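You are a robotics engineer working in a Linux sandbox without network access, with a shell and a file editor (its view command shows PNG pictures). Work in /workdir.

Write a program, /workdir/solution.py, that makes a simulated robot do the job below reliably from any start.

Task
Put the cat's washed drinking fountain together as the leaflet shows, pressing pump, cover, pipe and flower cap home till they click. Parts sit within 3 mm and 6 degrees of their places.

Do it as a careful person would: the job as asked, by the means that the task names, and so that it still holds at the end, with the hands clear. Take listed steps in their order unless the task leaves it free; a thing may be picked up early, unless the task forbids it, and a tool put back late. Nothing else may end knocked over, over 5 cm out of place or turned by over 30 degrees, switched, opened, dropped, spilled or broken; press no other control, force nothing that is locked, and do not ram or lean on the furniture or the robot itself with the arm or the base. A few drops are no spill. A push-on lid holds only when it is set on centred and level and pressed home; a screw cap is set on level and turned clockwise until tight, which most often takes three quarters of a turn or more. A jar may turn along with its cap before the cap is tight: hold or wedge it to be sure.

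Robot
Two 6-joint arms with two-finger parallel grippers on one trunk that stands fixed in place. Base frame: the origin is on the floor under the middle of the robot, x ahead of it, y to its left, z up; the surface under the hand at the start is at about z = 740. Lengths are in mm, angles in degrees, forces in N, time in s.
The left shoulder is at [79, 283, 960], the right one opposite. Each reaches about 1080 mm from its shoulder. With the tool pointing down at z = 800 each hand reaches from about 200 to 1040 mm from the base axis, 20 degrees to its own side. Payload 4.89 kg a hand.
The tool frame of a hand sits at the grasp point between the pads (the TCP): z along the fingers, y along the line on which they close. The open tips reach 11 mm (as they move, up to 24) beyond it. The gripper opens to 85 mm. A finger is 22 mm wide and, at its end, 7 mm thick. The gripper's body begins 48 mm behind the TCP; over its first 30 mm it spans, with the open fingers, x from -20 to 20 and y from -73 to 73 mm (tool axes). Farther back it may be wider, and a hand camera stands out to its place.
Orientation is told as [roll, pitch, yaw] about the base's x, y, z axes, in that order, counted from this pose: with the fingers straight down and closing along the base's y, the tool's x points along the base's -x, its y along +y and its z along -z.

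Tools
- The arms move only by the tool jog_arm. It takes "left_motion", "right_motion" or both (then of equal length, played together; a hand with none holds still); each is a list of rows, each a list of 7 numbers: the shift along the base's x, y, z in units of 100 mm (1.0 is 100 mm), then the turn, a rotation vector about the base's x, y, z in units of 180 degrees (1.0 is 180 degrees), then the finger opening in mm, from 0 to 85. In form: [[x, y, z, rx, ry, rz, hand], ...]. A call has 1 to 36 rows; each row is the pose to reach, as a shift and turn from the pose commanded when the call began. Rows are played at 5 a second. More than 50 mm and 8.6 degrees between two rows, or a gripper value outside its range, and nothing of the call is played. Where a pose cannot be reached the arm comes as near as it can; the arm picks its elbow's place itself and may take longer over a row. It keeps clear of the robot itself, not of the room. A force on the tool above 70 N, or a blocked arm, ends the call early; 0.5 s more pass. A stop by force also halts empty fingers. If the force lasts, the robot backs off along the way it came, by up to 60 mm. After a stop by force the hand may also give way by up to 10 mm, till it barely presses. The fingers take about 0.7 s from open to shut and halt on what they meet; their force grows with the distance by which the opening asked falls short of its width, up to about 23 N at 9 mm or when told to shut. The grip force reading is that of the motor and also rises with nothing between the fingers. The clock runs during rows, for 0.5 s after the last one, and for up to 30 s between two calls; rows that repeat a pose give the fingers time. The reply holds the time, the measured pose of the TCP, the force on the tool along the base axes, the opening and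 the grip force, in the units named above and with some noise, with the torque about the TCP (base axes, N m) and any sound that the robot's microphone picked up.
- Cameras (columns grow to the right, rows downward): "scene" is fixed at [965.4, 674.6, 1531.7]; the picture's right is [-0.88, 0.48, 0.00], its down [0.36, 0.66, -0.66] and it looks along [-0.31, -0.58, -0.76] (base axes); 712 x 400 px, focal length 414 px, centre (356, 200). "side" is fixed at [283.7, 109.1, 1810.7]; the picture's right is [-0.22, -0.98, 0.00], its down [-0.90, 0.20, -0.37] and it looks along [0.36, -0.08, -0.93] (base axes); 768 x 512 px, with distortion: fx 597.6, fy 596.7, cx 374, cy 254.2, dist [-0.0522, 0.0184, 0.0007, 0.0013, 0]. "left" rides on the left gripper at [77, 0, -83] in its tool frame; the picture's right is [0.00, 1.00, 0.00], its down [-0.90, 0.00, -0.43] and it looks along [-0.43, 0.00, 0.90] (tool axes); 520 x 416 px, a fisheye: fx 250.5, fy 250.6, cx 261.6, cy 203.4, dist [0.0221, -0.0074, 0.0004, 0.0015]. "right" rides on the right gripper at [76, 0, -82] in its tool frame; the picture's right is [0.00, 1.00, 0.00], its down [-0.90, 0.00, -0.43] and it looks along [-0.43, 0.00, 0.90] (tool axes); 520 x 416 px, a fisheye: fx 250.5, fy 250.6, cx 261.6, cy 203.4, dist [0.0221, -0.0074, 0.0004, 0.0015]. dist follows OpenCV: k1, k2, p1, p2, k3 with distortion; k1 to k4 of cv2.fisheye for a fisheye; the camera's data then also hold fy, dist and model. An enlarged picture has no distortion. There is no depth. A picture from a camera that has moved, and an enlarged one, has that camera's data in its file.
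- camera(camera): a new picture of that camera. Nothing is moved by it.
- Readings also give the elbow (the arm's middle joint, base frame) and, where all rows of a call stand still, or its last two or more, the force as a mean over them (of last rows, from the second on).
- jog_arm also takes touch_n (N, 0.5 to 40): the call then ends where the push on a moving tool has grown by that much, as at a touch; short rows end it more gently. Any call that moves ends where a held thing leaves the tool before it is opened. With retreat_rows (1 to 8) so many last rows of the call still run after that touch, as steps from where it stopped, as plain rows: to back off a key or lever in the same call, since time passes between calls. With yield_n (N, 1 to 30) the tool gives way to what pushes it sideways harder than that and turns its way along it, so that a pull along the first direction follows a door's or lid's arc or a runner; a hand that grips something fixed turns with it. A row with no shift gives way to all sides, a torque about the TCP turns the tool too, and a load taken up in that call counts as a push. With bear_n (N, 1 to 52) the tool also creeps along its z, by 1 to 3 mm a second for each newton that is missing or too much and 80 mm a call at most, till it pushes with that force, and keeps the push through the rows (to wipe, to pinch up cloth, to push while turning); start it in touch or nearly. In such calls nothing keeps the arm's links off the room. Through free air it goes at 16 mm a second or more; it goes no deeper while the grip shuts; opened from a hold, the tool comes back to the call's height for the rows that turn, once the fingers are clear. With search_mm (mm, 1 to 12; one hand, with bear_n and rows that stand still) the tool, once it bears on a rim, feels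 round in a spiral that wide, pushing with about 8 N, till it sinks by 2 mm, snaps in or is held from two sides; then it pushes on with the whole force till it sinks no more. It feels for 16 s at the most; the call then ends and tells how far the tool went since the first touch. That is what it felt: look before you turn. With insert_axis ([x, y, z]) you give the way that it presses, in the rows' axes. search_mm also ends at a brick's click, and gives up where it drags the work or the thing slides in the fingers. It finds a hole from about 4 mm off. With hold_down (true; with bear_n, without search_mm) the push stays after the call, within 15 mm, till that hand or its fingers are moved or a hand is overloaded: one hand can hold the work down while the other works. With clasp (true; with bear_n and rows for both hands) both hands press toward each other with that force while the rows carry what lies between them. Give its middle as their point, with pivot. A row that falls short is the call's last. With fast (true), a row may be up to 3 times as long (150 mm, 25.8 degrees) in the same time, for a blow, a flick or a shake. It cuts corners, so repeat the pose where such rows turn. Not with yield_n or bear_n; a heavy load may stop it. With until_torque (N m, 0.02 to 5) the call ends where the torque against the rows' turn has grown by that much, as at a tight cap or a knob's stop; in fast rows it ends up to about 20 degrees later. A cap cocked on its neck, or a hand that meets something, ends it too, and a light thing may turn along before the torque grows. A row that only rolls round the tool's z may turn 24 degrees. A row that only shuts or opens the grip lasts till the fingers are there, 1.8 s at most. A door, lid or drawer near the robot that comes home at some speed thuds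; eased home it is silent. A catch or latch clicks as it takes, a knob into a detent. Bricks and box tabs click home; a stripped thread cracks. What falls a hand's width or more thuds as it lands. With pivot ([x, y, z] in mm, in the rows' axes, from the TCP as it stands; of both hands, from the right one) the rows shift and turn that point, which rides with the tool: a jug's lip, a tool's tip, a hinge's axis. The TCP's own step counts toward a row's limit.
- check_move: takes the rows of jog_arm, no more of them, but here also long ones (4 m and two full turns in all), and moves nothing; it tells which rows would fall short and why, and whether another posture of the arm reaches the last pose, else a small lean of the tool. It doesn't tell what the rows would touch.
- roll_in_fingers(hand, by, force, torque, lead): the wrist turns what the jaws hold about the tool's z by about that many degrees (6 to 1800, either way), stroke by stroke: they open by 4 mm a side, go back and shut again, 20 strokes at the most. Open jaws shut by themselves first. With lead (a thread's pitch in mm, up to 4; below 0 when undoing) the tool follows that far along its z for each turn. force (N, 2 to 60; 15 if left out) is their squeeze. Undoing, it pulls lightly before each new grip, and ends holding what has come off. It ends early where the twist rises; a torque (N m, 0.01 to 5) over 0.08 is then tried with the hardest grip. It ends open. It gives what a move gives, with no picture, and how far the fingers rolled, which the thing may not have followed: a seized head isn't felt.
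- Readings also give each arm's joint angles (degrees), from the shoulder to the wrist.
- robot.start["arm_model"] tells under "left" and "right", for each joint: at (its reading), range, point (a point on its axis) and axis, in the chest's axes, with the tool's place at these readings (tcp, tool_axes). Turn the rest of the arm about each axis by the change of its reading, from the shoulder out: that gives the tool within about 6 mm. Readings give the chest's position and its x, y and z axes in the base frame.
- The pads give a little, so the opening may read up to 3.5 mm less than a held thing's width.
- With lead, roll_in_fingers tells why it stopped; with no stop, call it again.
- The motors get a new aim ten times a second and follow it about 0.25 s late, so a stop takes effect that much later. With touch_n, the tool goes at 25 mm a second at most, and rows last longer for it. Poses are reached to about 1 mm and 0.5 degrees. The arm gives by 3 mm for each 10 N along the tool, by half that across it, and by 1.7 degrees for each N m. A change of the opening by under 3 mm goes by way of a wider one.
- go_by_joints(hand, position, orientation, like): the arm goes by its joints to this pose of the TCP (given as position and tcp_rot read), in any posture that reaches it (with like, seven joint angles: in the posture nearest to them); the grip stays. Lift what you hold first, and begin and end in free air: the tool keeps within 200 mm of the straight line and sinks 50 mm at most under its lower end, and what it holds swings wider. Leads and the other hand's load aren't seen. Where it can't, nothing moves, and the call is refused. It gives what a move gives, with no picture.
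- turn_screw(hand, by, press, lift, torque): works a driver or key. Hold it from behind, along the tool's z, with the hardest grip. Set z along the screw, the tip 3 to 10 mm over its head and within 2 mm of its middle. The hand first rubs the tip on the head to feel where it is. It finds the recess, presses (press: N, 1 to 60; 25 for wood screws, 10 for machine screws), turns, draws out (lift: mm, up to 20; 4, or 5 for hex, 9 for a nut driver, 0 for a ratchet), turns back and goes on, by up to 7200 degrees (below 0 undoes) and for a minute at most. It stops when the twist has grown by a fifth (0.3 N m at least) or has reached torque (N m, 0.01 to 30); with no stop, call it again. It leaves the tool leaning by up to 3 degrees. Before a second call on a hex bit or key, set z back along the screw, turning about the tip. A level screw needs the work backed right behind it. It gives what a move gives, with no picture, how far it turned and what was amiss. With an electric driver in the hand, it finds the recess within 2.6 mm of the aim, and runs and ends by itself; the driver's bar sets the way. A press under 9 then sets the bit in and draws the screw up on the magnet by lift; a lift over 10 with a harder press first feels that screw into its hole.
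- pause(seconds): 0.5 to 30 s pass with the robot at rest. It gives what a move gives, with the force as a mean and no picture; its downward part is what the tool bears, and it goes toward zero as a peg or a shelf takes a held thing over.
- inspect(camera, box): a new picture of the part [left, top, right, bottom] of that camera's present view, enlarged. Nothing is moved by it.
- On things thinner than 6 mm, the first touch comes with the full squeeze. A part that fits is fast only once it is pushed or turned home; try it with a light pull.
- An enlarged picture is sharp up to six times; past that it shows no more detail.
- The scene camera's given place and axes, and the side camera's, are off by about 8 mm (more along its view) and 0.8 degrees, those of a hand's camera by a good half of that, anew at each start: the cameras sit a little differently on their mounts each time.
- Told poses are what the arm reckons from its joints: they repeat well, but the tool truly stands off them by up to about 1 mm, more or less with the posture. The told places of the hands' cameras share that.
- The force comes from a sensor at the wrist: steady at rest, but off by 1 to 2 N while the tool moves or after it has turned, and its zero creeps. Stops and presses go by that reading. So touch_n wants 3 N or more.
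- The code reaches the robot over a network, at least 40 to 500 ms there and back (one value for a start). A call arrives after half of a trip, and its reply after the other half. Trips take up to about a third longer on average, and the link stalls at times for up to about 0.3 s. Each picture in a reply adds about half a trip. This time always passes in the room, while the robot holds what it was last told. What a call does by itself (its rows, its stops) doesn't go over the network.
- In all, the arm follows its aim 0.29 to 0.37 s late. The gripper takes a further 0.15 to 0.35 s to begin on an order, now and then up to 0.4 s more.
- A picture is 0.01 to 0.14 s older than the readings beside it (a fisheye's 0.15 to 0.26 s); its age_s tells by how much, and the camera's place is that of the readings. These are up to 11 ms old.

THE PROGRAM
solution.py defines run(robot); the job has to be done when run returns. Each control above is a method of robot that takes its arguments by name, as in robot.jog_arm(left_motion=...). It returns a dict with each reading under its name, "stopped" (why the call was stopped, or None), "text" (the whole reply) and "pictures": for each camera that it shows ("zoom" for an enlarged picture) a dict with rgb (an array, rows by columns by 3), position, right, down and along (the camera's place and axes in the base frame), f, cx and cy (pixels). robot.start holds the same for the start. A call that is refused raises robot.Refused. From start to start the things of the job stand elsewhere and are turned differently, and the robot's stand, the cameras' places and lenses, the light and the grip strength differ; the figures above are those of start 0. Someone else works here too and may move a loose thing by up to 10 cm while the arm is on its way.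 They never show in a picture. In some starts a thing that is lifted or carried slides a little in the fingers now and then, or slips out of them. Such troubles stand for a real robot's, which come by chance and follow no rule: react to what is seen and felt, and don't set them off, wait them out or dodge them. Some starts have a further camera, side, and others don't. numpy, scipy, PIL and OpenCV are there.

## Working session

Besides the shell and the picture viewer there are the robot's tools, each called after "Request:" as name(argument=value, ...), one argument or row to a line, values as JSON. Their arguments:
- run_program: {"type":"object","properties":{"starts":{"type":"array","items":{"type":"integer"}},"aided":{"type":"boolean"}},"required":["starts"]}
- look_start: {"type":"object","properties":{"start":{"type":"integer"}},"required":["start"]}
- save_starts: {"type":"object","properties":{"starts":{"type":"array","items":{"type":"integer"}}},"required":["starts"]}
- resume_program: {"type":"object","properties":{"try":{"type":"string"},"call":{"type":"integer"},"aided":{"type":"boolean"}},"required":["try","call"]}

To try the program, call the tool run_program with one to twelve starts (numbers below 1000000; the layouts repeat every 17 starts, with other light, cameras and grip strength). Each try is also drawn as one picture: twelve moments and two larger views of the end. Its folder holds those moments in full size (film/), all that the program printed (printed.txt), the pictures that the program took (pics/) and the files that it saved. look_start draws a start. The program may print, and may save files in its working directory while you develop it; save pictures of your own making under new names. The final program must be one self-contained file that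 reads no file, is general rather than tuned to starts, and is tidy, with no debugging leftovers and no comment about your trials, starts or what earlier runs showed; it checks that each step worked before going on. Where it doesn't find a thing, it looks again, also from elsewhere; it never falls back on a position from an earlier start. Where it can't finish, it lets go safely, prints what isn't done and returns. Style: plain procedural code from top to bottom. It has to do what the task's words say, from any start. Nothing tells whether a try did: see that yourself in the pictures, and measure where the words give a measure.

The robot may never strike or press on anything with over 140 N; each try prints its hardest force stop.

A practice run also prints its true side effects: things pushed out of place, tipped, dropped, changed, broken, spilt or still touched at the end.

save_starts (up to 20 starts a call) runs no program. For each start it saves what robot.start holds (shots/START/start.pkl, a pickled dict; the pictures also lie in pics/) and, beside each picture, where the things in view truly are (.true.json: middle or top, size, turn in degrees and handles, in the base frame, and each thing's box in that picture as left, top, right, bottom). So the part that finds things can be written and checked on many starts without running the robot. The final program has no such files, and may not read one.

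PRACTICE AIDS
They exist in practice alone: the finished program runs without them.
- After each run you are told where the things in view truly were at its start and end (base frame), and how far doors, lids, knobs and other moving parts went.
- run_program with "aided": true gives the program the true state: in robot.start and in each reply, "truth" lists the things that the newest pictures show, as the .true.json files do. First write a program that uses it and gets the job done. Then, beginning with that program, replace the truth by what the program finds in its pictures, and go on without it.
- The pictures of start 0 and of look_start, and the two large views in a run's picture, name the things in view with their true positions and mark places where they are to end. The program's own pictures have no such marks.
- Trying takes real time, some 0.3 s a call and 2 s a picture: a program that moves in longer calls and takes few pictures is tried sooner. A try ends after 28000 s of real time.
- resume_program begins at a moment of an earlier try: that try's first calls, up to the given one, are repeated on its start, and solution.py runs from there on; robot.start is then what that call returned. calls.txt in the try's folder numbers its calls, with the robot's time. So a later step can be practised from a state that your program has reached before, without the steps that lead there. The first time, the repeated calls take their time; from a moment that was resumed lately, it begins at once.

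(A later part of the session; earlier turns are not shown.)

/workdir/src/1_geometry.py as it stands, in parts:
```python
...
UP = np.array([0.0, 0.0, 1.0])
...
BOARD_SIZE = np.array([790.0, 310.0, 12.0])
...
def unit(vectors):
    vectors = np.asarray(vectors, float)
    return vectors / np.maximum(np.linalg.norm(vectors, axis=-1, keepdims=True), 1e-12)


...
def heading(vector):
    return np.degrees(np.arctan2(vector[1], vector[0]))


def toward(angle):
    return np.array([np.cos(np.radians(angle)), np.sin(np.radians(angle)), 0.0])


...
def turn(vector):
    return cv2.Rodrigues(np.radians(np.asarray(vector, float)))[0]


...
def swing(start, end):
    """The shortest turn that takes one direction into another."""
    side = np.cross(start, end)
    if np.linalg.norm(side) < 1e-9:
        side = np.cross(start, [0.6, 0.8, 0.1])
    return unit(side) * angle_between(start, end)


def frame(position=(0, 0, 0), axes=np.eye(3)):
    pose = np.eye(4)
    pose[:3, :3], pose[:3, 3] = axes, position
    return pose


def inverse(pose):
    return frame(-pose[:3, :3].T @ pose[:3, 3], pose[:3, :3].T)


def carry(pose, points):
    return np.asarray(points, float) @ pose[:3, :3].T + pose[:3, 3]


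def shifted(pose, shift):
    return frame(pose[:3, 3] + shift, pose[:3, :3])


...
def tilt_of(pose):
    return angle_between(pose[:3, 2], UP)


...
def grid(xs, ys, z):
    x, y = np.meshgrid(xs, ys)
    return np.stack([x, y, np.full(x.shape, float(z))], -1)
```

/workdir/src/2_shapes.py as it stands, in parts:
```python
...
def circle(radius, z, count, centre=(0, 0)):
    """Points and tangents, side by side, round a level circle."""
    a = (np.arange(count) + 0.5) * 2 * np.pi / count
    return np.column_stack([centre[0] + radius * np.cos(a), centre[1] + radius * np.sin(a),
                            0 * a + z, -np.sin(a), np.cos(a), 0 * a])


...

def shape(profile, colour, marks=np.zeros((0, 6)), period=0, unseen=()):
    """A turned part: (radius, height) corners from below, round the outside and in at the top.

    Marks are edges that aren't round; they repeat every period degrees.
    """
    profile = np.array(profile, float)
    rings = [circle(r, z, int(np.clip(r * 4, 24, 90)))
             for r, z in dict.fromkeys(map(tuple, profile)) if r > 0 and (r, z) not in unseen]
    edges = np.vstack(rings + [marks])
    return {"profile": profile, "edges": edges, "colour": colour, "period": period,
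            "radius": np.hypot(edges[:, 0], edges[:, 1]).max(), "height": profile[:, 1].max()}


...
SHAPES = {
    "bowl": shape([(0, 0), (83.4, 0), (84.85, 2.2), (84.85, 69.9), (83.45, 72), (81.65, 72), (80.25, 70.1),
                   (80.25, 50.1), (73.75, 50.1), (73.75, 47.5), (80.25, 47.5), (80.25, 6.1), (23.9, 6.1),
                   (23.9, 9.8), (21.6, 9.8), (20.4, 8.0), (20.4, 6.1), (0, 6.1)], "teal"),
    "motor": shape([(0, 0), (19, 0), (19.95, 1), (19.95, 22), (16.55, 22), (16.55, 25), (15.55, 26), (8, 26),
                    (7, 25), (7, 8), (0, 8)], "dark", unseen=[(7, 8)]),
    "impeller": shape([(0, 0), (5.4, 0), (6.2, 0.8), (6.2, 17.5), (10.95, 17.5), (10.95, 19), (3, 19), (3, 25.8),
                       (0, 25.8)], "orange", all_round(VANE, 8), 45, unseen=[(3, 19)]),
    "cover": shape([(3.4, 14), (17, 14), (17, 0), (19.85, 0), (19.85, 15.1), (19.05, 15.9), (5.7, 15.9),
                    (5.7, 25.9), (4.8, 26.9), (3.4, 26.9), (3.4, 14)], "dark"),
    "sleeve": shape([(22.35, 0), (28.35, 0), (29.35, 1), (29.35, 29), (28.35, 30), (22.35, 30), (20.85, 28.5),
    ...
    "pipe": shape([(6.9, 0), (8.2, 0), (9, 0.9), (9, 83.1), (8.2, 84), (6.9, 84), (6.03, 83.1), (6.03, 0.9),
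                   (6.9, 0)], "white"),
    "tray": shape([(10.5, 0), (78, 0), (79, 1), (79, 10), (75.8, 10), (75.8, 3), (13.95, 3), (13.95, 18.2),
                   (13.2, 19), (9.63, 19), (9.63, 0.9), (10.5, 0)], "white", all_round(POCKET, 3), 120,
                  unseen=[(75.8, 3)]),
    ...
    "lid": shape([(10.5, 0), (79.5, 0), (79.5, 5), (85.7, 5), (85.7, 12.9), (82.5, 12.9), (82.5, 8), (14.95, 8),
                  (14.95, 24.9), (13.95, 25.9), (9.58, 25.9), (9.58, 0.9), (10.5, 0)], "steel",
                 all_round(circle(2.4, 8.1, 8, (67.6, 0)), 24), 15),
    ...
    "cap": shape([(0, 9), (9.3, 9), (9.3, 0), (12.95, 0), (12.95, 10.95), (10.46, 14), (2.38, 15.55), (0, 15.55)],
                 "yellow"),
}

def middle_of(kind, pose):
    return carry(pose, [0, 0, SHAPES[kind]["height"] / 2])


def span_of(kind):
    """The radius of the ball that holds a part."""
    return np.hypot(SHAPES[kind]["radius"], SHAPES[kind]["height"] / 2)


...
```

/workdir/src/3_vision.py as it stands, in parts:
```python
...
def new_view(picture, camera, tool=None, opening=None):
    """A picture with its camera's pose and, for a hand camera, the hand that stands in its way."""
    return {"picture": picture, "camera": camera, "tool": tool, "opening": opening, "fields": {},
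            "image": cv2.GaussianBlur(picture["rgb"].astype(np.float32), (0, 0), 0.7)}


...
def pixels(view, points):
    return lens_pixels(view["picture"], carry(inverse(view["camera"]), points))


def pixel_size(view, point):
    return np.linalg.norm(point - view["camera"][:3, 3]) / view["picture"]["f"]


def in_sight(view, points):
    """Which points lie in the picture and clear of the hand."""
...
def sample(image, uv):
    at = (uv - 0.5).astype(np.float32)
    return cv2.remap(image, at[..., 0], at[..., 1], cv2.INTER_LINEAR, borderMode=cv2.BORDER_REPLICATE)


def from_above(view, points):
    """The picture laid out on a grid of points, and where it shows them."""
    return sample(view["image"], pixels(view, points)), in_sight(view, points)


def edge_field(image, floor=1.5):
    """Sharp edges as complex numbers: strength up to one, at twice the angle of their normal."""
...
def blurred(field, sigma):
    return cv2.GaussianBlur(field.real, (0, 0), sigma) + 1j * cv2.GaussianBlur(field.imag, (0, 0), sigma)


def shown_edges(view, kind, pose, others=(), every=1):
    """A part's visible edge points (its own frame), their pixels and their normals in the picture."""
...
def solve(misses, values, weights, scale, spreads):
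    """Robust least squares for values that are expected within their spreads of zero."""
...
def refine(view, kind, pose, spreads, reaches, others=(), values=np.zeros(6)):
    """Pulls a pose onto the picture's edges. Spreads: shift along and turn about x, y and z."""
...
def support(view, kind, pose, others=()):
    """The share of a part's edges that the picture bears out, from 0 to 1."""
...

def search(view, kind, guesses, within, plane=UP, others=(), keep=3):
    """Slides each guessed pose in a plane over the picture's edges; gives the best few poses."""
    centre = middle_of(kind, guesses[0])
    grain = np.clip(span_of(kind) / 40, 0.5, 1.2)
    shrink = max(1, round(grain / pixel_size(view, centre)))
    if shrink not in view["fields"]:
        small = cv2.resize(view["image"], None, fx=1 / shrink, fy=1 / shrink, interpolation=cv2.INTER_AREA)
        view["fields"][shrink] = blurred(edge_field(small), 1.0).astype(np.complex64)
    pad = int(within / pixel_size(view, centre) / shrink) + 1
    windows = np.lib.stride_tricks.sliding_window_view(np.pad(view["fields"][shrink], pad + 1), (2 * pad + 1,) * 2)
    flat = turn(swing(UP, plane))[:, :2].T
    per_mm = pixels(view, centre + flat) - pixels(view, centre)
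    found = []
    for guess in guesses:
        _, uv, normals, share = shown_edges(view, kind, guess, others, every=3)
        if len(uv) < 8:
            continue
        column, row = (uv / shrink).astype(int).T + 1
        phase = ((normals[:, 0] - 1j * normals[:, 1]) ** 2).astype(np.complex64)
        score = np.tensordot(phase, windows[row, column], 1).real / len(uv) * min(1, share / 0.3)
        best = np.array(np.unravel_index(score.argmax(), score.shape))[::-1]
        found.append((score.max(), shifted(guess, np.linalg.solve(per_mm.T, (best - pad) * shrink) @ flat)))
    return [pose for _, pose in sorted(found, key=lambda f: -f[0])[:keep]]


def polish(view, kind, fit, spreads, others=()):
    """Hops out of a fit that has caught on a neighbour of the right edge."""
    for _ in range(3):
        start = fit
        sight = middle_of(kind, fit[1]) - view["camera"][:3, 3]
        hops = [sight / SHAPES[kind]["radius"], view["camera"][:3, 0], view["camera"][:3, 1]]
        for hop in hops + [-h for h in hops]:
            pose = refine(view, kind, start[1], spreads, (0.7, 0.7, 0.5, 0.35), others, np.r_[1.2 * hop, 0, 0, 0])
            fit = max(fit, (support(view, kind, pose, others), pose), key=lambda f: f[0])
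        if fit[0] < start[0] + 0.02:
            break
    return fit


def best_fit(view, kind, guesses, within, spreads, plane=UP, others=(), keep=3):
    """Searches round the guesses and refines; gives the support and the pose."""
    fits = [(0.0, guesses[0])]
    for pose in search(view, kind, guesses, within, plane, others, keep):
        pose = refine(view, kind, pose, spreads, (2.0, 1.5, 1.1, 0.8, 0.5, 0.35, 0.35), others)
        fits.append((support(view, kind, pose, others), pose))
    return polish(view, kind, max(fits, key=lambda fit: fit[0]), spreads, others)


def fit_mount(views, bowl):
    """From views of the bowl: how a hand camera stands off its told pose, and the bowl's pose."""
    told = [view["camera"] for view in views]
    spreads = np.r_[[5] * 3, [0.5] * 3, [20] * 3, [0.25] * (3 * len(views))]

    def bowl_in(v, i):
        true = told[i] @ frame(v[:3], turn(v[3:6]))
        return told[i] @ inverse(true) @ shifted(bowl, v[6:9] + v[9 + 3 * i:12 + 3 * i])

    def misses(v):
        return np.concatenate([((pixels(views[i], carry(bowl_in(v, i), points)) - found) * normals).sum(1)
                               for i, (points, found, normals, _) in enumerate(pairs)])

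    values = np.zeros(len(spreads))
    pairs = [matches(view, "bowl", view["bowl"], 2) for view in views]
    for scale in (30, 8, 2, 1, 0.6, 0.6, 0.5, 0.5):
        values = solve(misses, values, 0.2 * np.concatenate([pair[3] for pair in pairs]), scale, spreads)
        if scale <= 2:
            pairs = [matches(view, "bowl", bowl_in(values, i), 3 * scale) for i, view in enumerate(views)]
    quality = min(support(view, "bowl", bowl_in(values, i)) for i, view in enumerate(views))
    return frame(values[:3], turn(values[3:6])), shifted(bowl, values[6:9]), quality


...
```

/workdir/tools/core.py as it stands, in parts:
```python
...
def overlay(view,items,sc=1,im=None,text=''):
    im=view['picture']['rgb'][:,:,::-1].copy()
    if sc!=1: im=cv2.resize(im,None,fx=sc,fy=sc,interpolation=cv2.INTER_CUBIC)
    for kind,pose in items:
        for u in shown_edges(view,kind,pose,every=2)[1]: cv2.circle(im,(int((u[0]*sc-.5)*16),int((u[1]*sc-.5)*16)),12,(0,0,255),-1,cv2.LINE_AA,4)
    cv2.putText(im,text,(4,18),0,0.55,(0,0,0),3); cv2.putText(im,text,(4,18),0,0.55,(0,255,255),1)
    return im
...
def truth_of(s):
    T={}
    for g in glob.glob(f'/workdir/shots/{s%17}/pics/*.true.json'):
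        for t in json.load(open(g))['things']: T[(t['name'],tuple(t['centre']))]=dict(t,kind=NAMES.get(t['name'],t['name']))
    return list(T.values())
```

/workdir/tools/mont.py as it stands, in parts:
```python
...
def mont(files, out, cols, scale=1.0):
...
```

View /workdir/v/a.png

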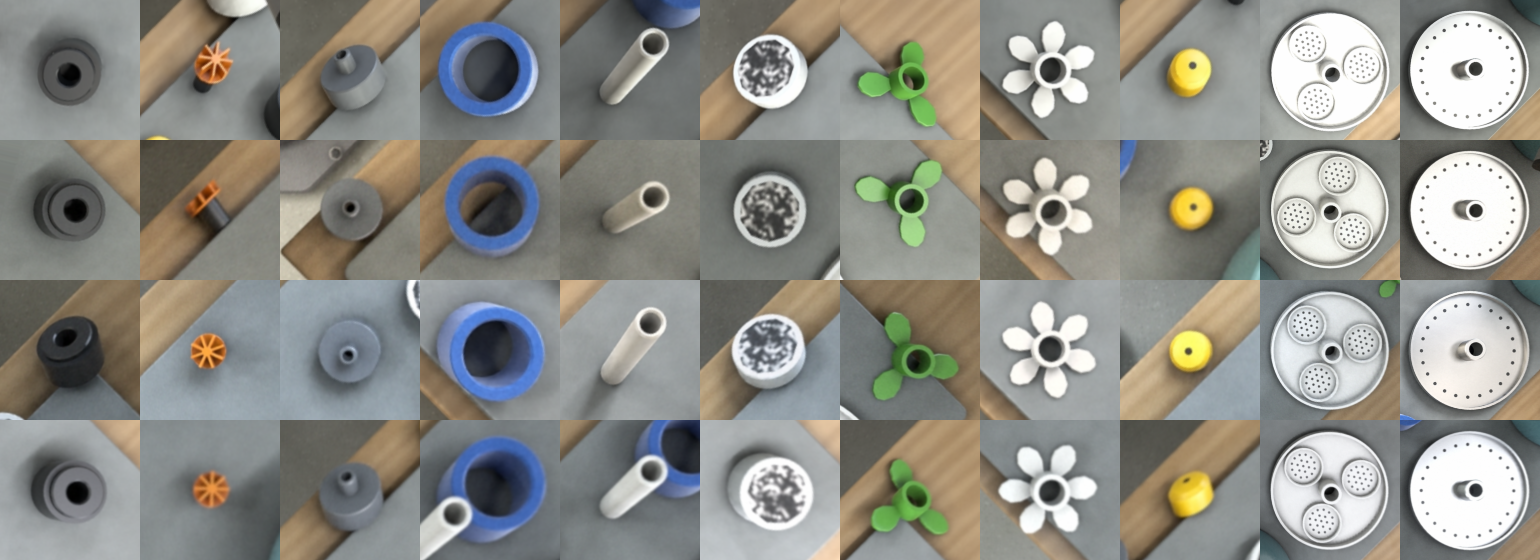

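```bash
cd /workdir; python - <<'E'
s=open('src/3_vision.py').read()
old=s[s.index("def search("):s.index("def polish(")]
new='''def edges_at(view, grain, point):
    """The view's edge field with pixels of about that size, and by how much it is shrunk."""
    shrink = max(1, round(grain / pixel_size(view, point)))
    if shrink not in view["fields"]:
        small = cv2.resize(view["image"], None, fx=1 / shrink, fy=1 / shrink, interpolation=cv2.INTER_AREA)
        view["fields"][shrink] = blurred(edge_field(small), 1.0).astype(np.complex64)
    return view["fields"][shrink], shrink


def search(view, kind, guesses, within, plane=UP, others=()):
    """Slides each guessed pose in a plane over the picture's edges; gives scores and poses, best first."""
    centre = middle_of(kind, guesses[0])
    field, shrink = edges_at(view, np.clip(span_of(kind) / 40, 0.5, 1.5), centre)
    pad = int(within / pixel_size(view, centre) / shrink) + 1
    windows = np.lib.stride_tricks.sliding_window_view(np.pad(field, pad + 1), (2 * pad + 1,) * 2)
    flat = turn(swing(UP, plane))[:, :2].T
    per_mm = pixels(view, centre + flat) - pixels(view, centre)
    found = []
    for guess in guesses:
        _, uv, normals, share = shown_edges(view, kind, guess, others, every=3)
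        if len(uv) < 8:
            continue
        column, row = (uv / shrink).astype(int).T + 1
        phase = ((normals[:, 0] - 1j * normals[:, 1]) ** 2).astype(np.complex64)
        score = np.tensordot(phase, windows[row, column], 1).real / len(uv) * min(1, share / 0.5)
        best = np.array(np.unravel_index(score.argmax(), score.shape))[::-1]
        found.append((score.max(), shifted(guess, np.linalg.solve(per_mm.T, (best - pad) * shrink) @ flat)))
    return sorted(found, key=lambda fit: -fit[0])


def snap(view, kind, pose, spreads, others=()):
    pose = refine(view, kind, pose, spreads, (2.0, 1.5, 1.1, 0.8, 0.5, 0.35, 0.35), others)
    return support(view, kind, pose, others), pose


'''
s=s.replace(old,new)
old=s[s.index("def best_fit("):s.index("def fit_mount(")]
new='''def best_fit(view, kind, guesses, within, spreads, plane=UP, others=(), keep=4):
    """Searches round the guesses and refines; gives the support and the pose."""
    rough = search(view, kind, guesses, within, plane, others)[:keep]
    fits = [(0.0, guesses[0])] + [snap(view, kind, pose, spreads, others) for _, pose in rough]
    return polish(view, kind, max(fits, key=lambda fit: fit[0]), spreads, others)


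'''
s=s.replace(old,new)
open('src/3_vision.py','w').write(s)
s=open('src/2_shapes.py').read()
s=s.replace('''def shape(profile, colour, marks=np.zeros((0, 6)), period=0, unseen=()):''','''def shape(profile, hue=None, marks=np.zeros((0, 6)), period=0, unseen=()):''')
s=s.replace('''    Marks are edges that aren't round; they repeat every period degrees.''','''    Marks are edges that aren't round; they repeat every period degrees. A coloured part has
    a hue: the least and greatest angle and the least saturation.''')
s=s.replace('"colour": colour','"hue": hue')
s=s.replace(', "teal")',')').replace(', "dark", unseen',', unseen').replace(', "dark")',')').replace(', "white")',')').replace('"white", all_round','None, all_round').replace('"steel",','None,')
s=s.replace('"orange"','(8, 42, 0.56)').replace('"blue"','(205, 245, 0.36)').replace('"green"','(78, 150, 0.22)').replace('"yellow"','(40, 68, 0.45)')
open('src/2_shapes.py','w').write(s)
E
cat > src/35_find.py <<'E'

# ---------------------------------------------------------------- finding loose parts

def beyond_board(board, points):
    """How far points lie outside the board's ends and outside its long sides."""
    return abs(carry(inverse(board), points)[..., :2]) - BOARD_SIZE[:2] / 2


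def ground_under(board, points):
    return board[2, 3] - BOARD_SIZE[2] * (beyond_board(board, points).max(-1) > 0)


def side_stances(kind):
    """The tilts at which a part can lie on its side or on its head."""
    edges = SHAPES[kind]["edges"]
    section = np.column_stack([np.hypot(edges[:, 0], edges[:, 1]), edges[:, 2]])
    hull = cv2.convexHull(np.vstack([section, section * [-1, 1]]).astype(np.float32))[:, 0]
    tilts = []
    for a, b in zip(hull, np.roll(hull, -1, 0)):
        tilt, foot = heading(b - a) % 360, ([0, SHAPES[kind]["height"] / 2] - a) @ unit(b - a)
        if 30 < tilt <= (100 if kind in REVERSIBLE else 180) and -2 < foot < np.linalg.norm(b - a) + 2:
            tilts += [tilt] * all(abs(tilt - other) > 8 for other in tilts)
    return tilts


def resting_poses(board, kind, point, fallen=False):
    """The ways in which a part may rest near a point: upright, aslant on the board's edge or fallen over."""
    part, beyond = SHAPES[kind], beyond_board(board, point)
    top, table = board[2, 3], board[2, 3] - BOARD_SIZE[2]
    levels = [top] * bool(beyond.max() < 14) + [table] * bool(beyond.max() > -6)
    stances = [(np.zeros(3), level) for level in levels]
    for axis in np.flatnonzero(abs(beyond - 6) < part["radius"] + 4):
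        outward = board[:3, axis] * np.sign(carry(inverse(board), point)[axis])
        least = np.degrees(np.arcsin(BOARD_SIZE[2] / 2 / part["radius"]))
        stances += [(tilt * np.cross(UP, outward), table) for tilt in least * np.array([1, 1.4, 1.8, 2.3]) if tilt < 52]
    if fallen:
        stances += [(tilt * toward(way), levels[0]) for tilt in side_stances(kind)
                    for way in range(0, 360, 15 if tilt < 170 else 360)]
    spins = max(1, round(np.radians(part["period"]) * part["radius"] / 4.5))
    poses = []
    for lean, level in stances:
        for spin in np.arange(spins) * part["period"] / spins:
            axes = turn(lean) @ turn([0, 0, spin])
            foot = np.r_[point[:2] - axes[:2, 2] * part["height"] / 2, level - (part["edges"][:, :3] @ axes[2]).min()]
            poses.append(frame(foot, axes))
    return poses


def looks_like(view, kind, point):
    """Whether a coloured part's hue shows near a point."""
    if SHAPES[kind]["hue"] is None:
        return True
    least, greatest, vivid = SHAPES[kind]["hue"]
    steps = np.linspace(-1, 1, 31) * (SHAPES[kind]["radius"] + 8)
    hsv = cv2.cvtColor(from_above(view, point + grid(steps, steps, 0))[0] / 255, cv2.COLOR_RGB2HSV)
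    return np.mean((hsv[..., 0] > least) & (hsv[..., 0] < greatest) & (hsv[..., 1] > vivid)) > 0.02


def covers(parts, view, point):
    """Whether one of the parts stands where the view shows a point."""
    for kind, pose in parts:
        hull = cv2.convexHull(pixels(view, carry(pose, SHAPES[kind]["edges"][:, :3])).astype(np.float32))
        if cv2.pointPolygonTest(hull, tuple(map(float, pixels(view, point))), False) > 0:
            return True
    return False


def busy_spots(board, views):
    """Points over the table round which edges run all ways, each with the view that shows it best."""
    ends = BOARD_SIZE[:2] / 2 + 130
    points = carry(board, grid(np.arange(-ends[0], ends[0], 2.0), np.arange(-ends[1], ends[1] - 60, 2.0), 10))
    middles, energies = [], []
    for view in views:
        field, shrink = edges_at(view, 0.7, view["aim"])
        sigma = 6.5 / shrink / pixel_size(view, view["aim"])
        energy = cv2.GaussianBlur(abs(field), (0, 0), sigma) - abs(blurred(field, sigma))
        seen = ndimage.binary_erosion(in_sight(view, points), iterations=4)
        energies.append(sample(energy, pixels(view, points) / shrink) * seen)
        middles.append(ndimage.distance_transform_edt(seen))
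    spots = []
    for view, energy, middle in zip(views, energies, middles):
        peaks = (energy == ndimage.maximum_filter(energy, 13)) & (energy > 0.008)
        spots += [(view, point) for point in points[peaks & (middle > 0.75 * np.max(middles, 0))]]
    return spots


def find_parts(board, views, wanted, known):
    """Looks in the views for the wanted kinds (one entry for each piece), away from the known parts."""
    found, missing, spots = [], list(wanted), busy_spots(board, views)
    for kinds, fallen in ((("tray", "lid"), False), (SHAPES, False), (SHAPES, True)):
        spots = [(view, point) for view, point in spots if not covers(known + found, view, point)]
        fits = []
        for kind in set(kinds) & set(missing):
            rough = [(score, pose, view) for view, point in spots if looks_like(view, kind, point)
                     for score, pose in search(view, kind, resting_poses(board, kind, along_sight(view, kind, point),
                                                                         fallen), 24)[:2]]
            for _, pose, view in sorted(rough, key=lambda fit: -fit[0])[:4 + 4 * missing.count(kind)]:
                fits.append((*snap(view, kind, pose, RESTING), kind, view))
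                note('cand', kind, fallen, round(_, 2), round(fits[-1][0], 2), middle_of(kind, pose).round())  #DBG
        for score, pose, kind, view in sorted(fits, key=lambda fit: -fit[0]):
            if kind in missing and score > 0.36 and not overlaps(known + found, kind, pose):
                found.append((kind, pose))
                missing.remove(kind)
                note('found', kind, round(score, 2), middle_of(kind, pose).round(), round(tilt_of(pose)))  #DBG
    return found


def along_sight(view, kind, point):
    """The point on the same line of sight at the height where a standing part shows most edges."""
    sight = point - view["camera"][:3, 3]
    return point + sight / sight[2] * (0.75 * SHAPES[kind]["height"] - 10)


def overlaps(parts, kind, pose):
    return any(np.linalg.norm((middle_of(kind, pose) - middle_of(other, place))[:2])
               < max(SHAPES[kind]["radius"], SHAPES[other]["radius"]) for other, place in parts)
E
mv src/4_motion.py src/5_motion.py; mv src/35_find.py src/4_find.py
cat >> src/2_shapes.py <<'E'
E
python - <<'E'
s=open('/workdir/src/2_shapes.py').read()
s=s.replace('''

def middle_of(''','''REVERSIBLE = ("sleeve", "pipe")
ORDER = ("motor", "impeller", "cover", "sleeve", "pipe", "tray", "pod", "pod", "pod", "lid", "collar", "ring", "cap")


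def middle_of(''',1)
open('/workdir/src/2_shapes.py','w').write(s)
s=open('/workdir/src/4_find.py').read()
s=s.replace('''def beyond_board(''','''RESTING = (5, 5, 2, 4, 4, 8)


def beyond_board(''',1)
open('/workdir/src/4_find.py','w').write(s)
E
cat >> tools/core.py <<'E'
VERB=[False]
def note(*a):
    if VERB[0] or a[0] not in ('cand',): print(*a)
E
cat > tools/t10.py <<'E'
from core import *
print({k:np.round(side_stances(k)).tolist() for k in SHAPES})
ims=[]
VERB[0]=len(sys.argv)>2
for s in map(int,sys.argv[1].split(',')):
    D=pickle.load(open(f'/workdir/runs/005_start{s}/data.pkl','rb'))
    V=[dict(new_view(d['picture'],d['camera'],d['tool'],d['opening']),aim=d['at']) for d in D['survey'] if not d['big']]
    t0=time.time(); S=busy_spots(D['board'],V); print(s,len(S),time.time()-t0)
    F=find_parts(D['board'],V,ORDER,[('bowl',D['bowl'])]); print('time',time.time()-t0)
    T=truth_of(s)
    for k,p in F:
        t=min([t for t in T if t['kind']==k],key=lambda t:np.linalg.norm(middle_of(k,p)-t['centre']))
        print(f"{k} {np.linalg.norm(middle_of(k,p)-t['centre']):.0f} {tilt_of(p):.0f}/{t['tilt']}",end=' | ')
    print(len(F))
    for v in V:
        im=overlay(v,F)
        for w,p in S:
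            if w is v: cv2.circle(im,tuple(map(int,pixels(v,p))),7,(255,0,255),2)
        ims.append(im)
mont(ims[:12],'/workdir/v/a.png',4,0.8)
E
cd tools; python t10.py 7,0,11,13
```

```text
{'bowl': [180.0, 90.0], 'motor': [180.0, 90.0], 'impeller': [180.0, 74.0], 'cover': [142.0, 180.0, 90.0], 'sleeve': [90.0], 'pipe': [90.0], 'tray': [180.0, 90.0], 'pod': [180.0, 90.0], 'lid': [180.0, 90.0], 'collar': [180.0], 'ring': [180.0], 'cap': [129.0, 169.0, 180.0, 90.0]}
7 406 1.4941723346710205
found tray 0.8 [789. -89. 762.] 0
found lid 0.68 [ 505. -378.  765.] 0
found ring 0.79 [ 404. -509.  759.] 1
found collar 0.78 [911.  12. 757.] 1
found pod 0.7 [ 334. -404.  759.] 4
found pod 0.7 [586. -75. 759.] 0
found cap 0.68 [ 549. -154.  759.] 3
found pipe 0.68 [ 363. -295.  794.] 0
found pod 0.65 [689.  -0. 759.] 3
found motor 0.65 [841.  86. 764.] 1
found cover 0.56 [ 232. -322.  753.] 1
found sleeve 0.55 [ 482. -114.  766.] 0
found impeller 0.47 [606.  38. 760.] 79
time 95.75495505332947
tray 2 0/0 | lid 1 0/0 | ring 1 1/0 | collar 8 1/0 | pod 2 4/0 | pod 1 0/0 | cap 2 3/0 | pipe 1 0/0 | pod 1 3/0 | motor 1 1/0 | cover 1 1/0 | sleeve 2 0/0 | impeller 12 79/76 | 13
0 265 2.091303586959839
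found lid 0.7 [ 540. -202.  766.] 0
found tray 0.68 [858.  93. 764.] 0
found collar 0.83 [913. 278. 759.] 17
found ring 0.83 [ 399. -277.  760.] 1
found cap 0.77 [618. 129. 760.] 0
found pipe 0.76 [ 398. -120.  795.] 0
found pod 0.72 [ 325. -158.  760.] 1
found pod 0.68 [677. 251. 755.] 20
found pod 0.65 [840. 390. 748.] 1
found sleeve 0.65 [441. -44. 767.] 0
found cover 0.58 [536. 102. 762.] 35
found motor 0.56 [711. 162. 766.] 1
found impeller 0.43 [650. 182. 765.] 6
time 89.25848436355591
lid 2 0/0 | tray 3 0/0 | collar 11 17/18 | ring 1 1/0 | cap 1 0/0 | pipe 1 0/0 | pod 2 1/0 | pod 1 20/20 | pod 3 1/0 | sleeve 1 0/0 | cover 1 35/35 | motor 1 1/0 | impeller 2 6/0 | 13
11 403 2.1804025173187256
found tray 0.81 [919. 128. 763.] 0
found lid 0.72 [ 575. -167.  766.] 0
found collar 0.81 [1019.  230.  760.] 0
found ring 0.79 [ 399. -192.  761.] 1
found pipe 0.76 [432. -84. 796.] 0
found cap 0.76 [497.  77. 749.] 2
found pod 0.71 [599.  44. 762.] 3
found pod 0.68 [606. 180. 755.] 20
found pod 0.66 [796. 344. 761.] 3
found sleeve 0.65 [ 471. -288.  768.] 1
found motor 0.58 [840. 409. 760.] 31
found cover 0.53 [539.   6. 767.] 1
found impeller 0.52 [724. 247. 766.] 2
time 137.12585759162903
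tray 2 0/0 | lid 2 0/0 | collar 9 0/0 | ring 2 1/0 | pipe 2 0/0 | cap 1 2/0 | pod 3 3/0 | pod 1 20/21 | pod 2 3/0 | sleeve 2 1/0 | motor 1 31/32 | cover 2 1/0 | impeller 1 2/0 | 13
13 342 1.7558221817016602
found tray 0.73 [848. -26. 763.] 0
found lid 0.57 [ 575. -309.  766.] 0
found pod 0.71 [709.  23. 760.] 1
found collar 0.7 [862. 269. 757.] 22
found cap 0.69 [652.  76. 755.] 44
found ring 0.68 [ 422. -401.  761.] 1
found pipe 0.68 [ 432. -226.  797.] 0
found pod 0.61 [ 363. -257.  763.] 4
found pod 0.61 [995.  51. 760.] 1
found motor 0.58 [914. 132. 764.] 1
found sleeve 0.52 [ 478. -189.  767.] 0
found cover 0.49 [591.  29. 760.] 20
found impeller 0.47 [596. -95. 767.] 2
time 117.45316052436829
tray 2 0/0 | lid 2 0/0 | pod 2 1/0 | collar 10 22/22 | cap 2 44/43 | ring 3 1/0 | pipe 3 0/0 | pod 4 4/0 | pod 2 1/0 | motor 1 1/0 | sleeve 1 0/0 | cover 1 20/20 | impeller 2 2/0 | 13
```

View /workdir/v/a.png

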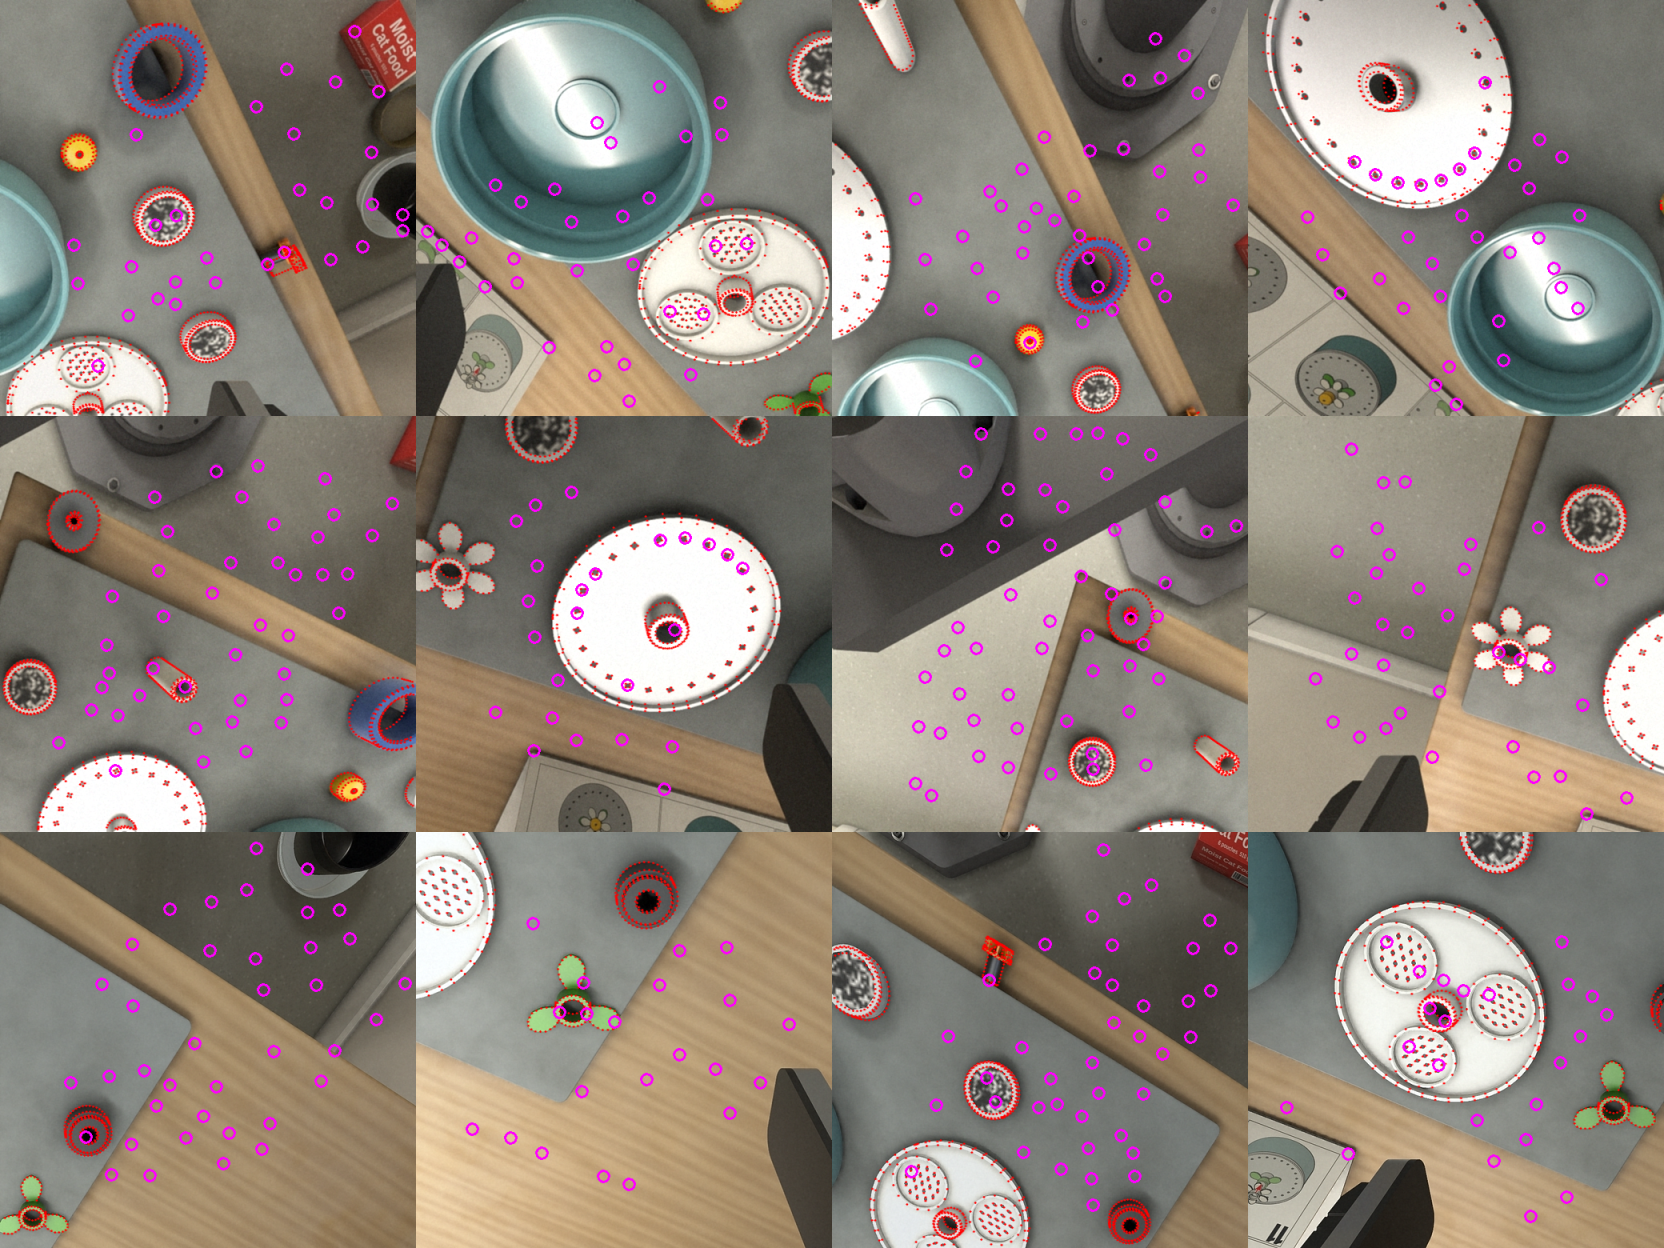

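```bash
cd /workdir/tools; cat > t11.py <<'E'
from core import *
for s in (7,0,11,13):
    D=pickle.load(open(f'/workdir/runs/005_start{s}/data.pkl','rb')); board=D['board']
    V=[dict(new_view(d['picture'],d['camera'],d['tool'],d['opening']),aim=d['at']) for d in D['survey'] if not d['big']]
    T=[t for t in truth_of(s) if t['kind'] not in ('board','bowl')]
    ends = BOARD_SIZE[:2] / 2 + 130
    points = carry(board, grid(np.arange(-ends[0], ends[0], 2.0), np.arange(-ends[1], ends[1] - 60, 2.0), 10))
    for sg in (6.5,9):
      best={}; allv=[]
      for view in V:
        field, shrink = edges_at(view, 0.7, view["aim"])
        sigma = sg / shrink / pixel_size(view, view["aim"])
        energy = cv2.GaussianBlur(abs(field), (0, 0), sigma) - abs(blurred(field, sigma))
        seen = ndimage.binary_erosion(in_sight(view, points), iterations=4)
        e=sample(energy, pixels(view, points) / shrink) * seen
        pk=(e == ndimage.maximum_filter(e, 15))&(e>0.003); allv+=list(e[pk])
        for t in T:
            c=np.array(t['centre'])
            if in_sight(view,c+grid([-25,25],[-25,25],0)).all():
                d=np.linalg.norm(pixels(view,points[pk])-pixels(view,c),axis=1)*pixel_size(view,c)
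                best.setdefault(t['kind'],[]).append(e[pk][d<20].max(initial=0))
      print(s,sg,{k:round(min(v),3) for k,v in best.items() if k in('motor','cover','cap','sleeve','impeller','pipe')},[(th,int((np.array(allv)>th).sum())) for th in (.008,.012,.016,.02,.025,.03)])
E
python t11.py | sed 's/np.float32//g'
```

```text
7 6.5 {'impeller': (0.197), 'sleeve': (0.142), 'cap': (0.154), 'cover': (0.191), 'pipe': (0.23), 'motor': (0.148)} [(0.008, 631), (0.012, 609), (0.016, 590), (0.02, 569), (0.025, 501), (0.03, 453)]
7 9 {'impeller': (0.163), 'sleeve': (0.132), 'cap': (0.159), 'cover': (0.141), 'pipe': (0.213), 'motor': (0.153)} [(0.008, 445), (0.012, 432), (0.016, 422), (0.02, 401), (0.025, 358), (0.03, 327)]
0 6.5 {'impeller': (0.245), 'motor': (0.17), 'cover': (0.165), 'cap': (0.118), 'sleeve': (0.055), 'pipe': (0.0)} [(0.008, 436), (0.012, 359), (0.016, 321), (0.02, 306), (0.025, 268), (0.03, 236)]
0 9 {'impeller': (0.207), 'motor': (0.167), 'cover': (0.13), 'cap': (0.13), 'sleeve': (0.061), 'pipe': (0.0)} [(0.008, 326), (0.012, 279), (0.016, 266), (0.02, 250), (0.025, 220), (0.03, 198)]
11 6.5 {'pipe': (0.0), 'cap': (0.147), 'sleeve': (0.09), 'motor': (0.143), 'impeller': (0.249), 'cover': (0.19)} [(0.008, 602), (0.012, 594), (0.016, 573), (0.02, 537), (0.025, 492), (0.03, 447)]
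11 9 {'pipe': (0.0), 'cap': (0.152), 'sleeve': (0.095), 'motor': (0.147), 'impeller': (0.2), 'cover': (0.146)} [(0.008, 456), (0.012, 453), (0.016, 443), (0.02, 422), (0.025, 405), (0.03, 364)]
13 6.5 {'impeller': (0.225), 'cover': (0.174), 'cap': (0.0), 'sleeve': (0.054), 'pipe': (0.247), 'motor': (0.164)} [(0.008, 541), (0.012, 469), (0.016, 427), (0.02, 372), (0.025, 299), (0.03, 255)]
13 9 {'impeller': (0.196), 'cover': (0.135), 'cap': (0.0), 'sleeve': (0.061), 'pipe': (0.0), 'motor': (0.168)} [(0.008, 389), (0.012, 352), (0.016, 332), (0.02, 301), (0.025, 247), (0.03, 218)]
```

```bash
cd /workdir; python - <<'E'
s=open('src/4_find.py').read()
s=s.replace("sigma = 6.5 / shrink","sigma = 8.0 / shrink").replace("(energy == ndimage.maximum_filter(energy, 13)) & (energy > 0.008)","(energy == ndimage.maximum_filter(energy, 15)) & (energy > 0.065)")
s=s.replace('''            rough = [(score, pose, view) for view, point in spots if looks_like(view, kind, point)
                     for score, pose in search(view, kind, resting_poses(board, kind, along_sight(view, kind, point),
                                                                         fallen), 24)[:2]]
''','''            rough = []
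            for view, point in spots:
                if looks_like(view, kind, point):
                    guesses = resting_poses(board, kind, along_sight(view, kind, point), fallen)
                    rough += [(*fit, view) for fit in search(view, kind, guesses, min(14 + 0.6 * span_of(kind), 36))[:2]]
''')
s=s.replace("stances += [(tilt * toward(way), levels[0]) for tilt in side_stances(kind)\n","stances += [(tilt * toward(way), level) for level in levels for tilt in side_stances(kind)\n")
s=s.replace("if 30 < tilt <= (100 if kind in REVERSIBLE else 180) and -2 < foot < np.linalg.norm(b - a) + 2:","if 30 < tilt <= (100 if kind in REVERSIBLE else 180) and -1 < foot < np.linalg.norm(b - a) + 1 \\\n                and np.linalg.norm(b - a) > 0.3 * SHAPES[kind][\"radius\"]:")
open('src/4_find.py','w').write(s)
E
cd tools; python t10.py 7,0,11,13 | grep -v ^found
```

```text
{'bowl': [180.0, 90.0], 'motor': [180.0, 90.0], 'impeller': [180.0, 74.0], 'cover': [142.0, 180.0, 90.0], 'sleeve': [90.0], 'pipe': [90.0], 'tray': [180.0], 'pod': [180.0, 90.0], 'lid': [180.0], 'collar': [180.0], 'ring': [180.0], 'cap': [169.0, 180.0, 90.0]}
7 70 1.7731242179870605
time 21.094558000564575
tray 2 0/0 | lid 1 0/0 | ring 1 1/0 | collar 8 1/0 | pod 2 4/0 | pod 1 0/0 | cap 2 3/0 | pipe 1 0/0 | pod 1 3/0 | motor 1 1/0 | cover 1 1/0 | sleeve 2 0/0 | impeller 19 75/76 | 13
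0 70 1.8120031356811523
time 33.60609459877014
lid 2 0/0 | tray 3 0/0 | collar 11 17/18 | ring 1 1/0 | cap 1 0/0 | pipe 1 0/0 | pod 2 1/0 | pod 1 20/20 | pod 3 1/0 | sleeve 1 0/0 | cover 1 35/35 | motor 1 1/0 | impeller 2 5/0 | 13
11 59 2.4295530319213867
time 37.20174598693848
tray 2 0/0 | lid 2 0/0 | collar 9 0/0 | ring 2 1/0 | pipe 2 0/0 | cap 1 2/0 | pod 3 3/0 | pod 2 21/21 | pod 2 3/0 | sleeve 2 1/0 | motor 1 31/32 | cover 1 0/0 | impeller 1 2/0 | 13
13 68 2.467679738998413
time 36.21149921417236
tray 2 0/0 | lid 2 0/0 | pod 2 1/0 | collar 10 22/22 | cap 2 44/43 | ring 3 1/0 | pipe 3 0/0 | pod 4 4/0 | pod 2 1/0 | motor 2 1/0 | sleeve 2 1/0 | cover 1 20/20 | impeller 2 2/0 | 13
```

```bash
cd /workdir
cd tools; python t10.py 7 v | grep impeller; python -c "
from core import *
print([t for t in truth_of(7) if t['kind']=='impeller'])"
```

```text
{'bowl': [180.0, 90.0], 'motor': [180.0, 90.0], 'impeller': [180.0, 74.0], 'cover': [142.0, 180.0, 90.0], 'sleeve': [90.0], 'pipe': [90.0], 'tray': [180.0], 'pod': [180.0, 90.0], 'lid': [180.0], 'collar': [180.0], 'ring': [180.0], 'cap': [169.0, 180.0, 90.0]}
cand impeller False 0.08 0.23 [604.  27. 752.]
cand impeller False 0.08 0.16 [601.  26. 753.]
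cand impeller False 0.06 0.14 [461.  51. 752.]
cand impeller False 0.04 0.09 [453.  57. 752.]
cand impeller True 0.26 0.43 [610.  54. 748.]
cand impeller True 0.26 0.43 [611.  55. 748.]
cand impeller True 0.11 0.22 [452.  34. 748.]
cand impeller True 0.11 0.19 [456.  41. 748.]
found impeller 0.43 [610.  54. 748.] 75
tray 2 0/0 | lid 1 0/0 | ring 1 1/0 | collar 8 1/0 | pod 2 4/0 | pod 1 0/0 | cap 2 3/0 | pipe 1 0/0 | pod 1 3/0 | motor 1 1/0 | cover 1 1/0 | sleeve 2 0/0 | impeller 19 75/76 | 13
[{'name': 'pump impeller', 'centre': [603.0, 36.0, 749.0], 'size': [22.0, 22.0, 26.0], 'yaw': 65.0, 'tilt': 76, 'foot_top_z': [731.0, 767.0], 'box': [202, 125, 219, 143], 'kind': 'impeller'}]
```

```bash
cd /workdir; ls runs/005_start7 runs/005_start7/film | head -40; cd tools; cat > t12.py <<'E'
from core import *
D=pickle.load(open(f'/workdir/runs/005_start7/data.pkl','rb'))
V=[dict(new_view(d['picture'],d['camera'],d['tool'],d['opening']),aim=d['at']) for d in D['survey']]
c=np.array([603,36,749.]); ims=[]
for v in V:
    if in_sight(v,c[None]).all():
        im,_=from_above(v,grid(c[0]+np.linspace(-50,50,300),c[1]+np.linspace(50,-50,300),c[2])); im=im[...,::-1].astype(np.uint8).copy(); cv2.circle(im,(150,150),3,(255,0,255),-1); ims.append(im); print(v['camera'][:3,3])
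mont(ims,'/workdir/v/a.png',6)
E
python t12.py
```

```text
runs/005_start7:
calls.txt
data.pkl
film
film.png
pics
printed.txt
solution.py

runs/005_start7/film:
00_0s.png
01_6s.png
02_13s.png
03_13s.png
04_21s.png
05_28s.png
06_33s.png
07_41s.png
08_48s.png
09_48s.png
10_56s.png
11_61s.png
[ 478.44 -202.59 1133.56]
[ 478.44 -202.69 1133.66]
[ 714.51   84.45 1141.56]
[ 714.51   84.45 1141.56]
```

View /workdir/v/a.png

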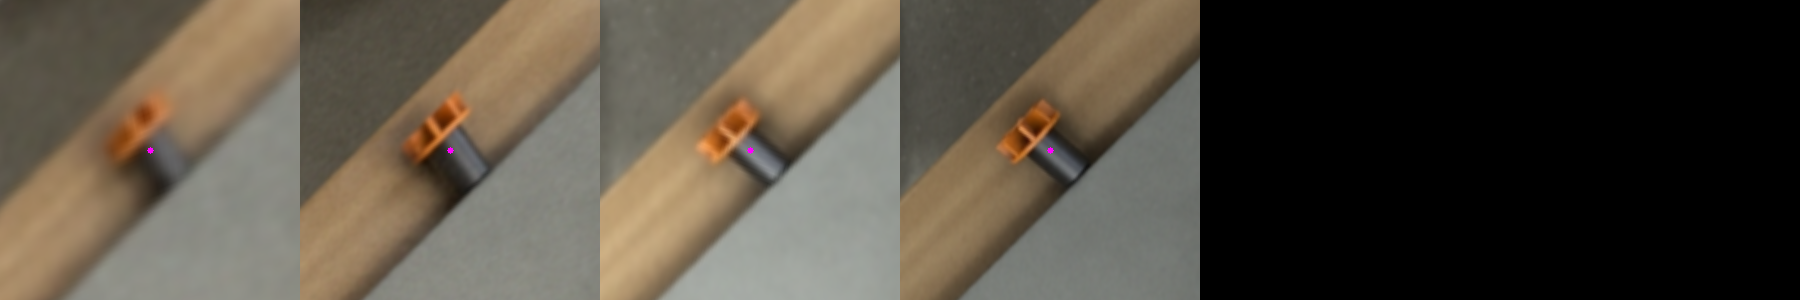

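```bash
cd /workdir/tools; cat > t12.py <<'E'
from core import *
D=pickle.load(open(f'/workdir/runs/005_start7/data.pkl','rb'))
V=[dict(new_view(d['picture'],d['camera'],d['tool'],d['opening']),aim=d['at']) for d in D['survey'] if not d['big']]
c=np.array([603,36,749.]); ims=[]
for v,p in busy_spots(D['board'],V):
    if np.linalg.norm(p-c)<50:
        print(V.index(v) if 0 else [w is v for w in V].index(True),p,along_sight(v,'impeller',p),v['camera'][:3,3])
        G=resting_poses(D['board'],'impeller',along_sight(v,'impeller',p),True)
        for sc,pose in search(v,'impeller',G,24)[:3]:
            s,q=snap(v,'impeller',pose,RESTING); print(sc,s,middle_of('impeller',q),tilt_of(q),heading(q[:,2]))
            u=(pixels(v,c)*4).astype(int); im=overlay(v,[('impeller',q)],4); im=cv2.copyMakeBorder(im,150,150,150,150,0)
            ims.append(im[u[1]:u[1]+300,u[0]:u[0]+300])
mont(ims,'/workdir/v/a.png',6)
E
python t12.py
```

```text
0 [594.95  34.68 760.84] [592.02  28.73 770.19] [ 478.44 -202.69 1133.66]
0.26421085 0.4260537982579644 [609.44  54.16 748.46] 75.21650270081346 135.25840365302778
0.2598899 0.4326651316077175 [609.5   54.32 748.23] 75.21268504997519 135.30064055400445
0.11188249 0.2230710202900181 [595.29  22.97 750.37] 176.1507409022607 105.1306560944679
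```

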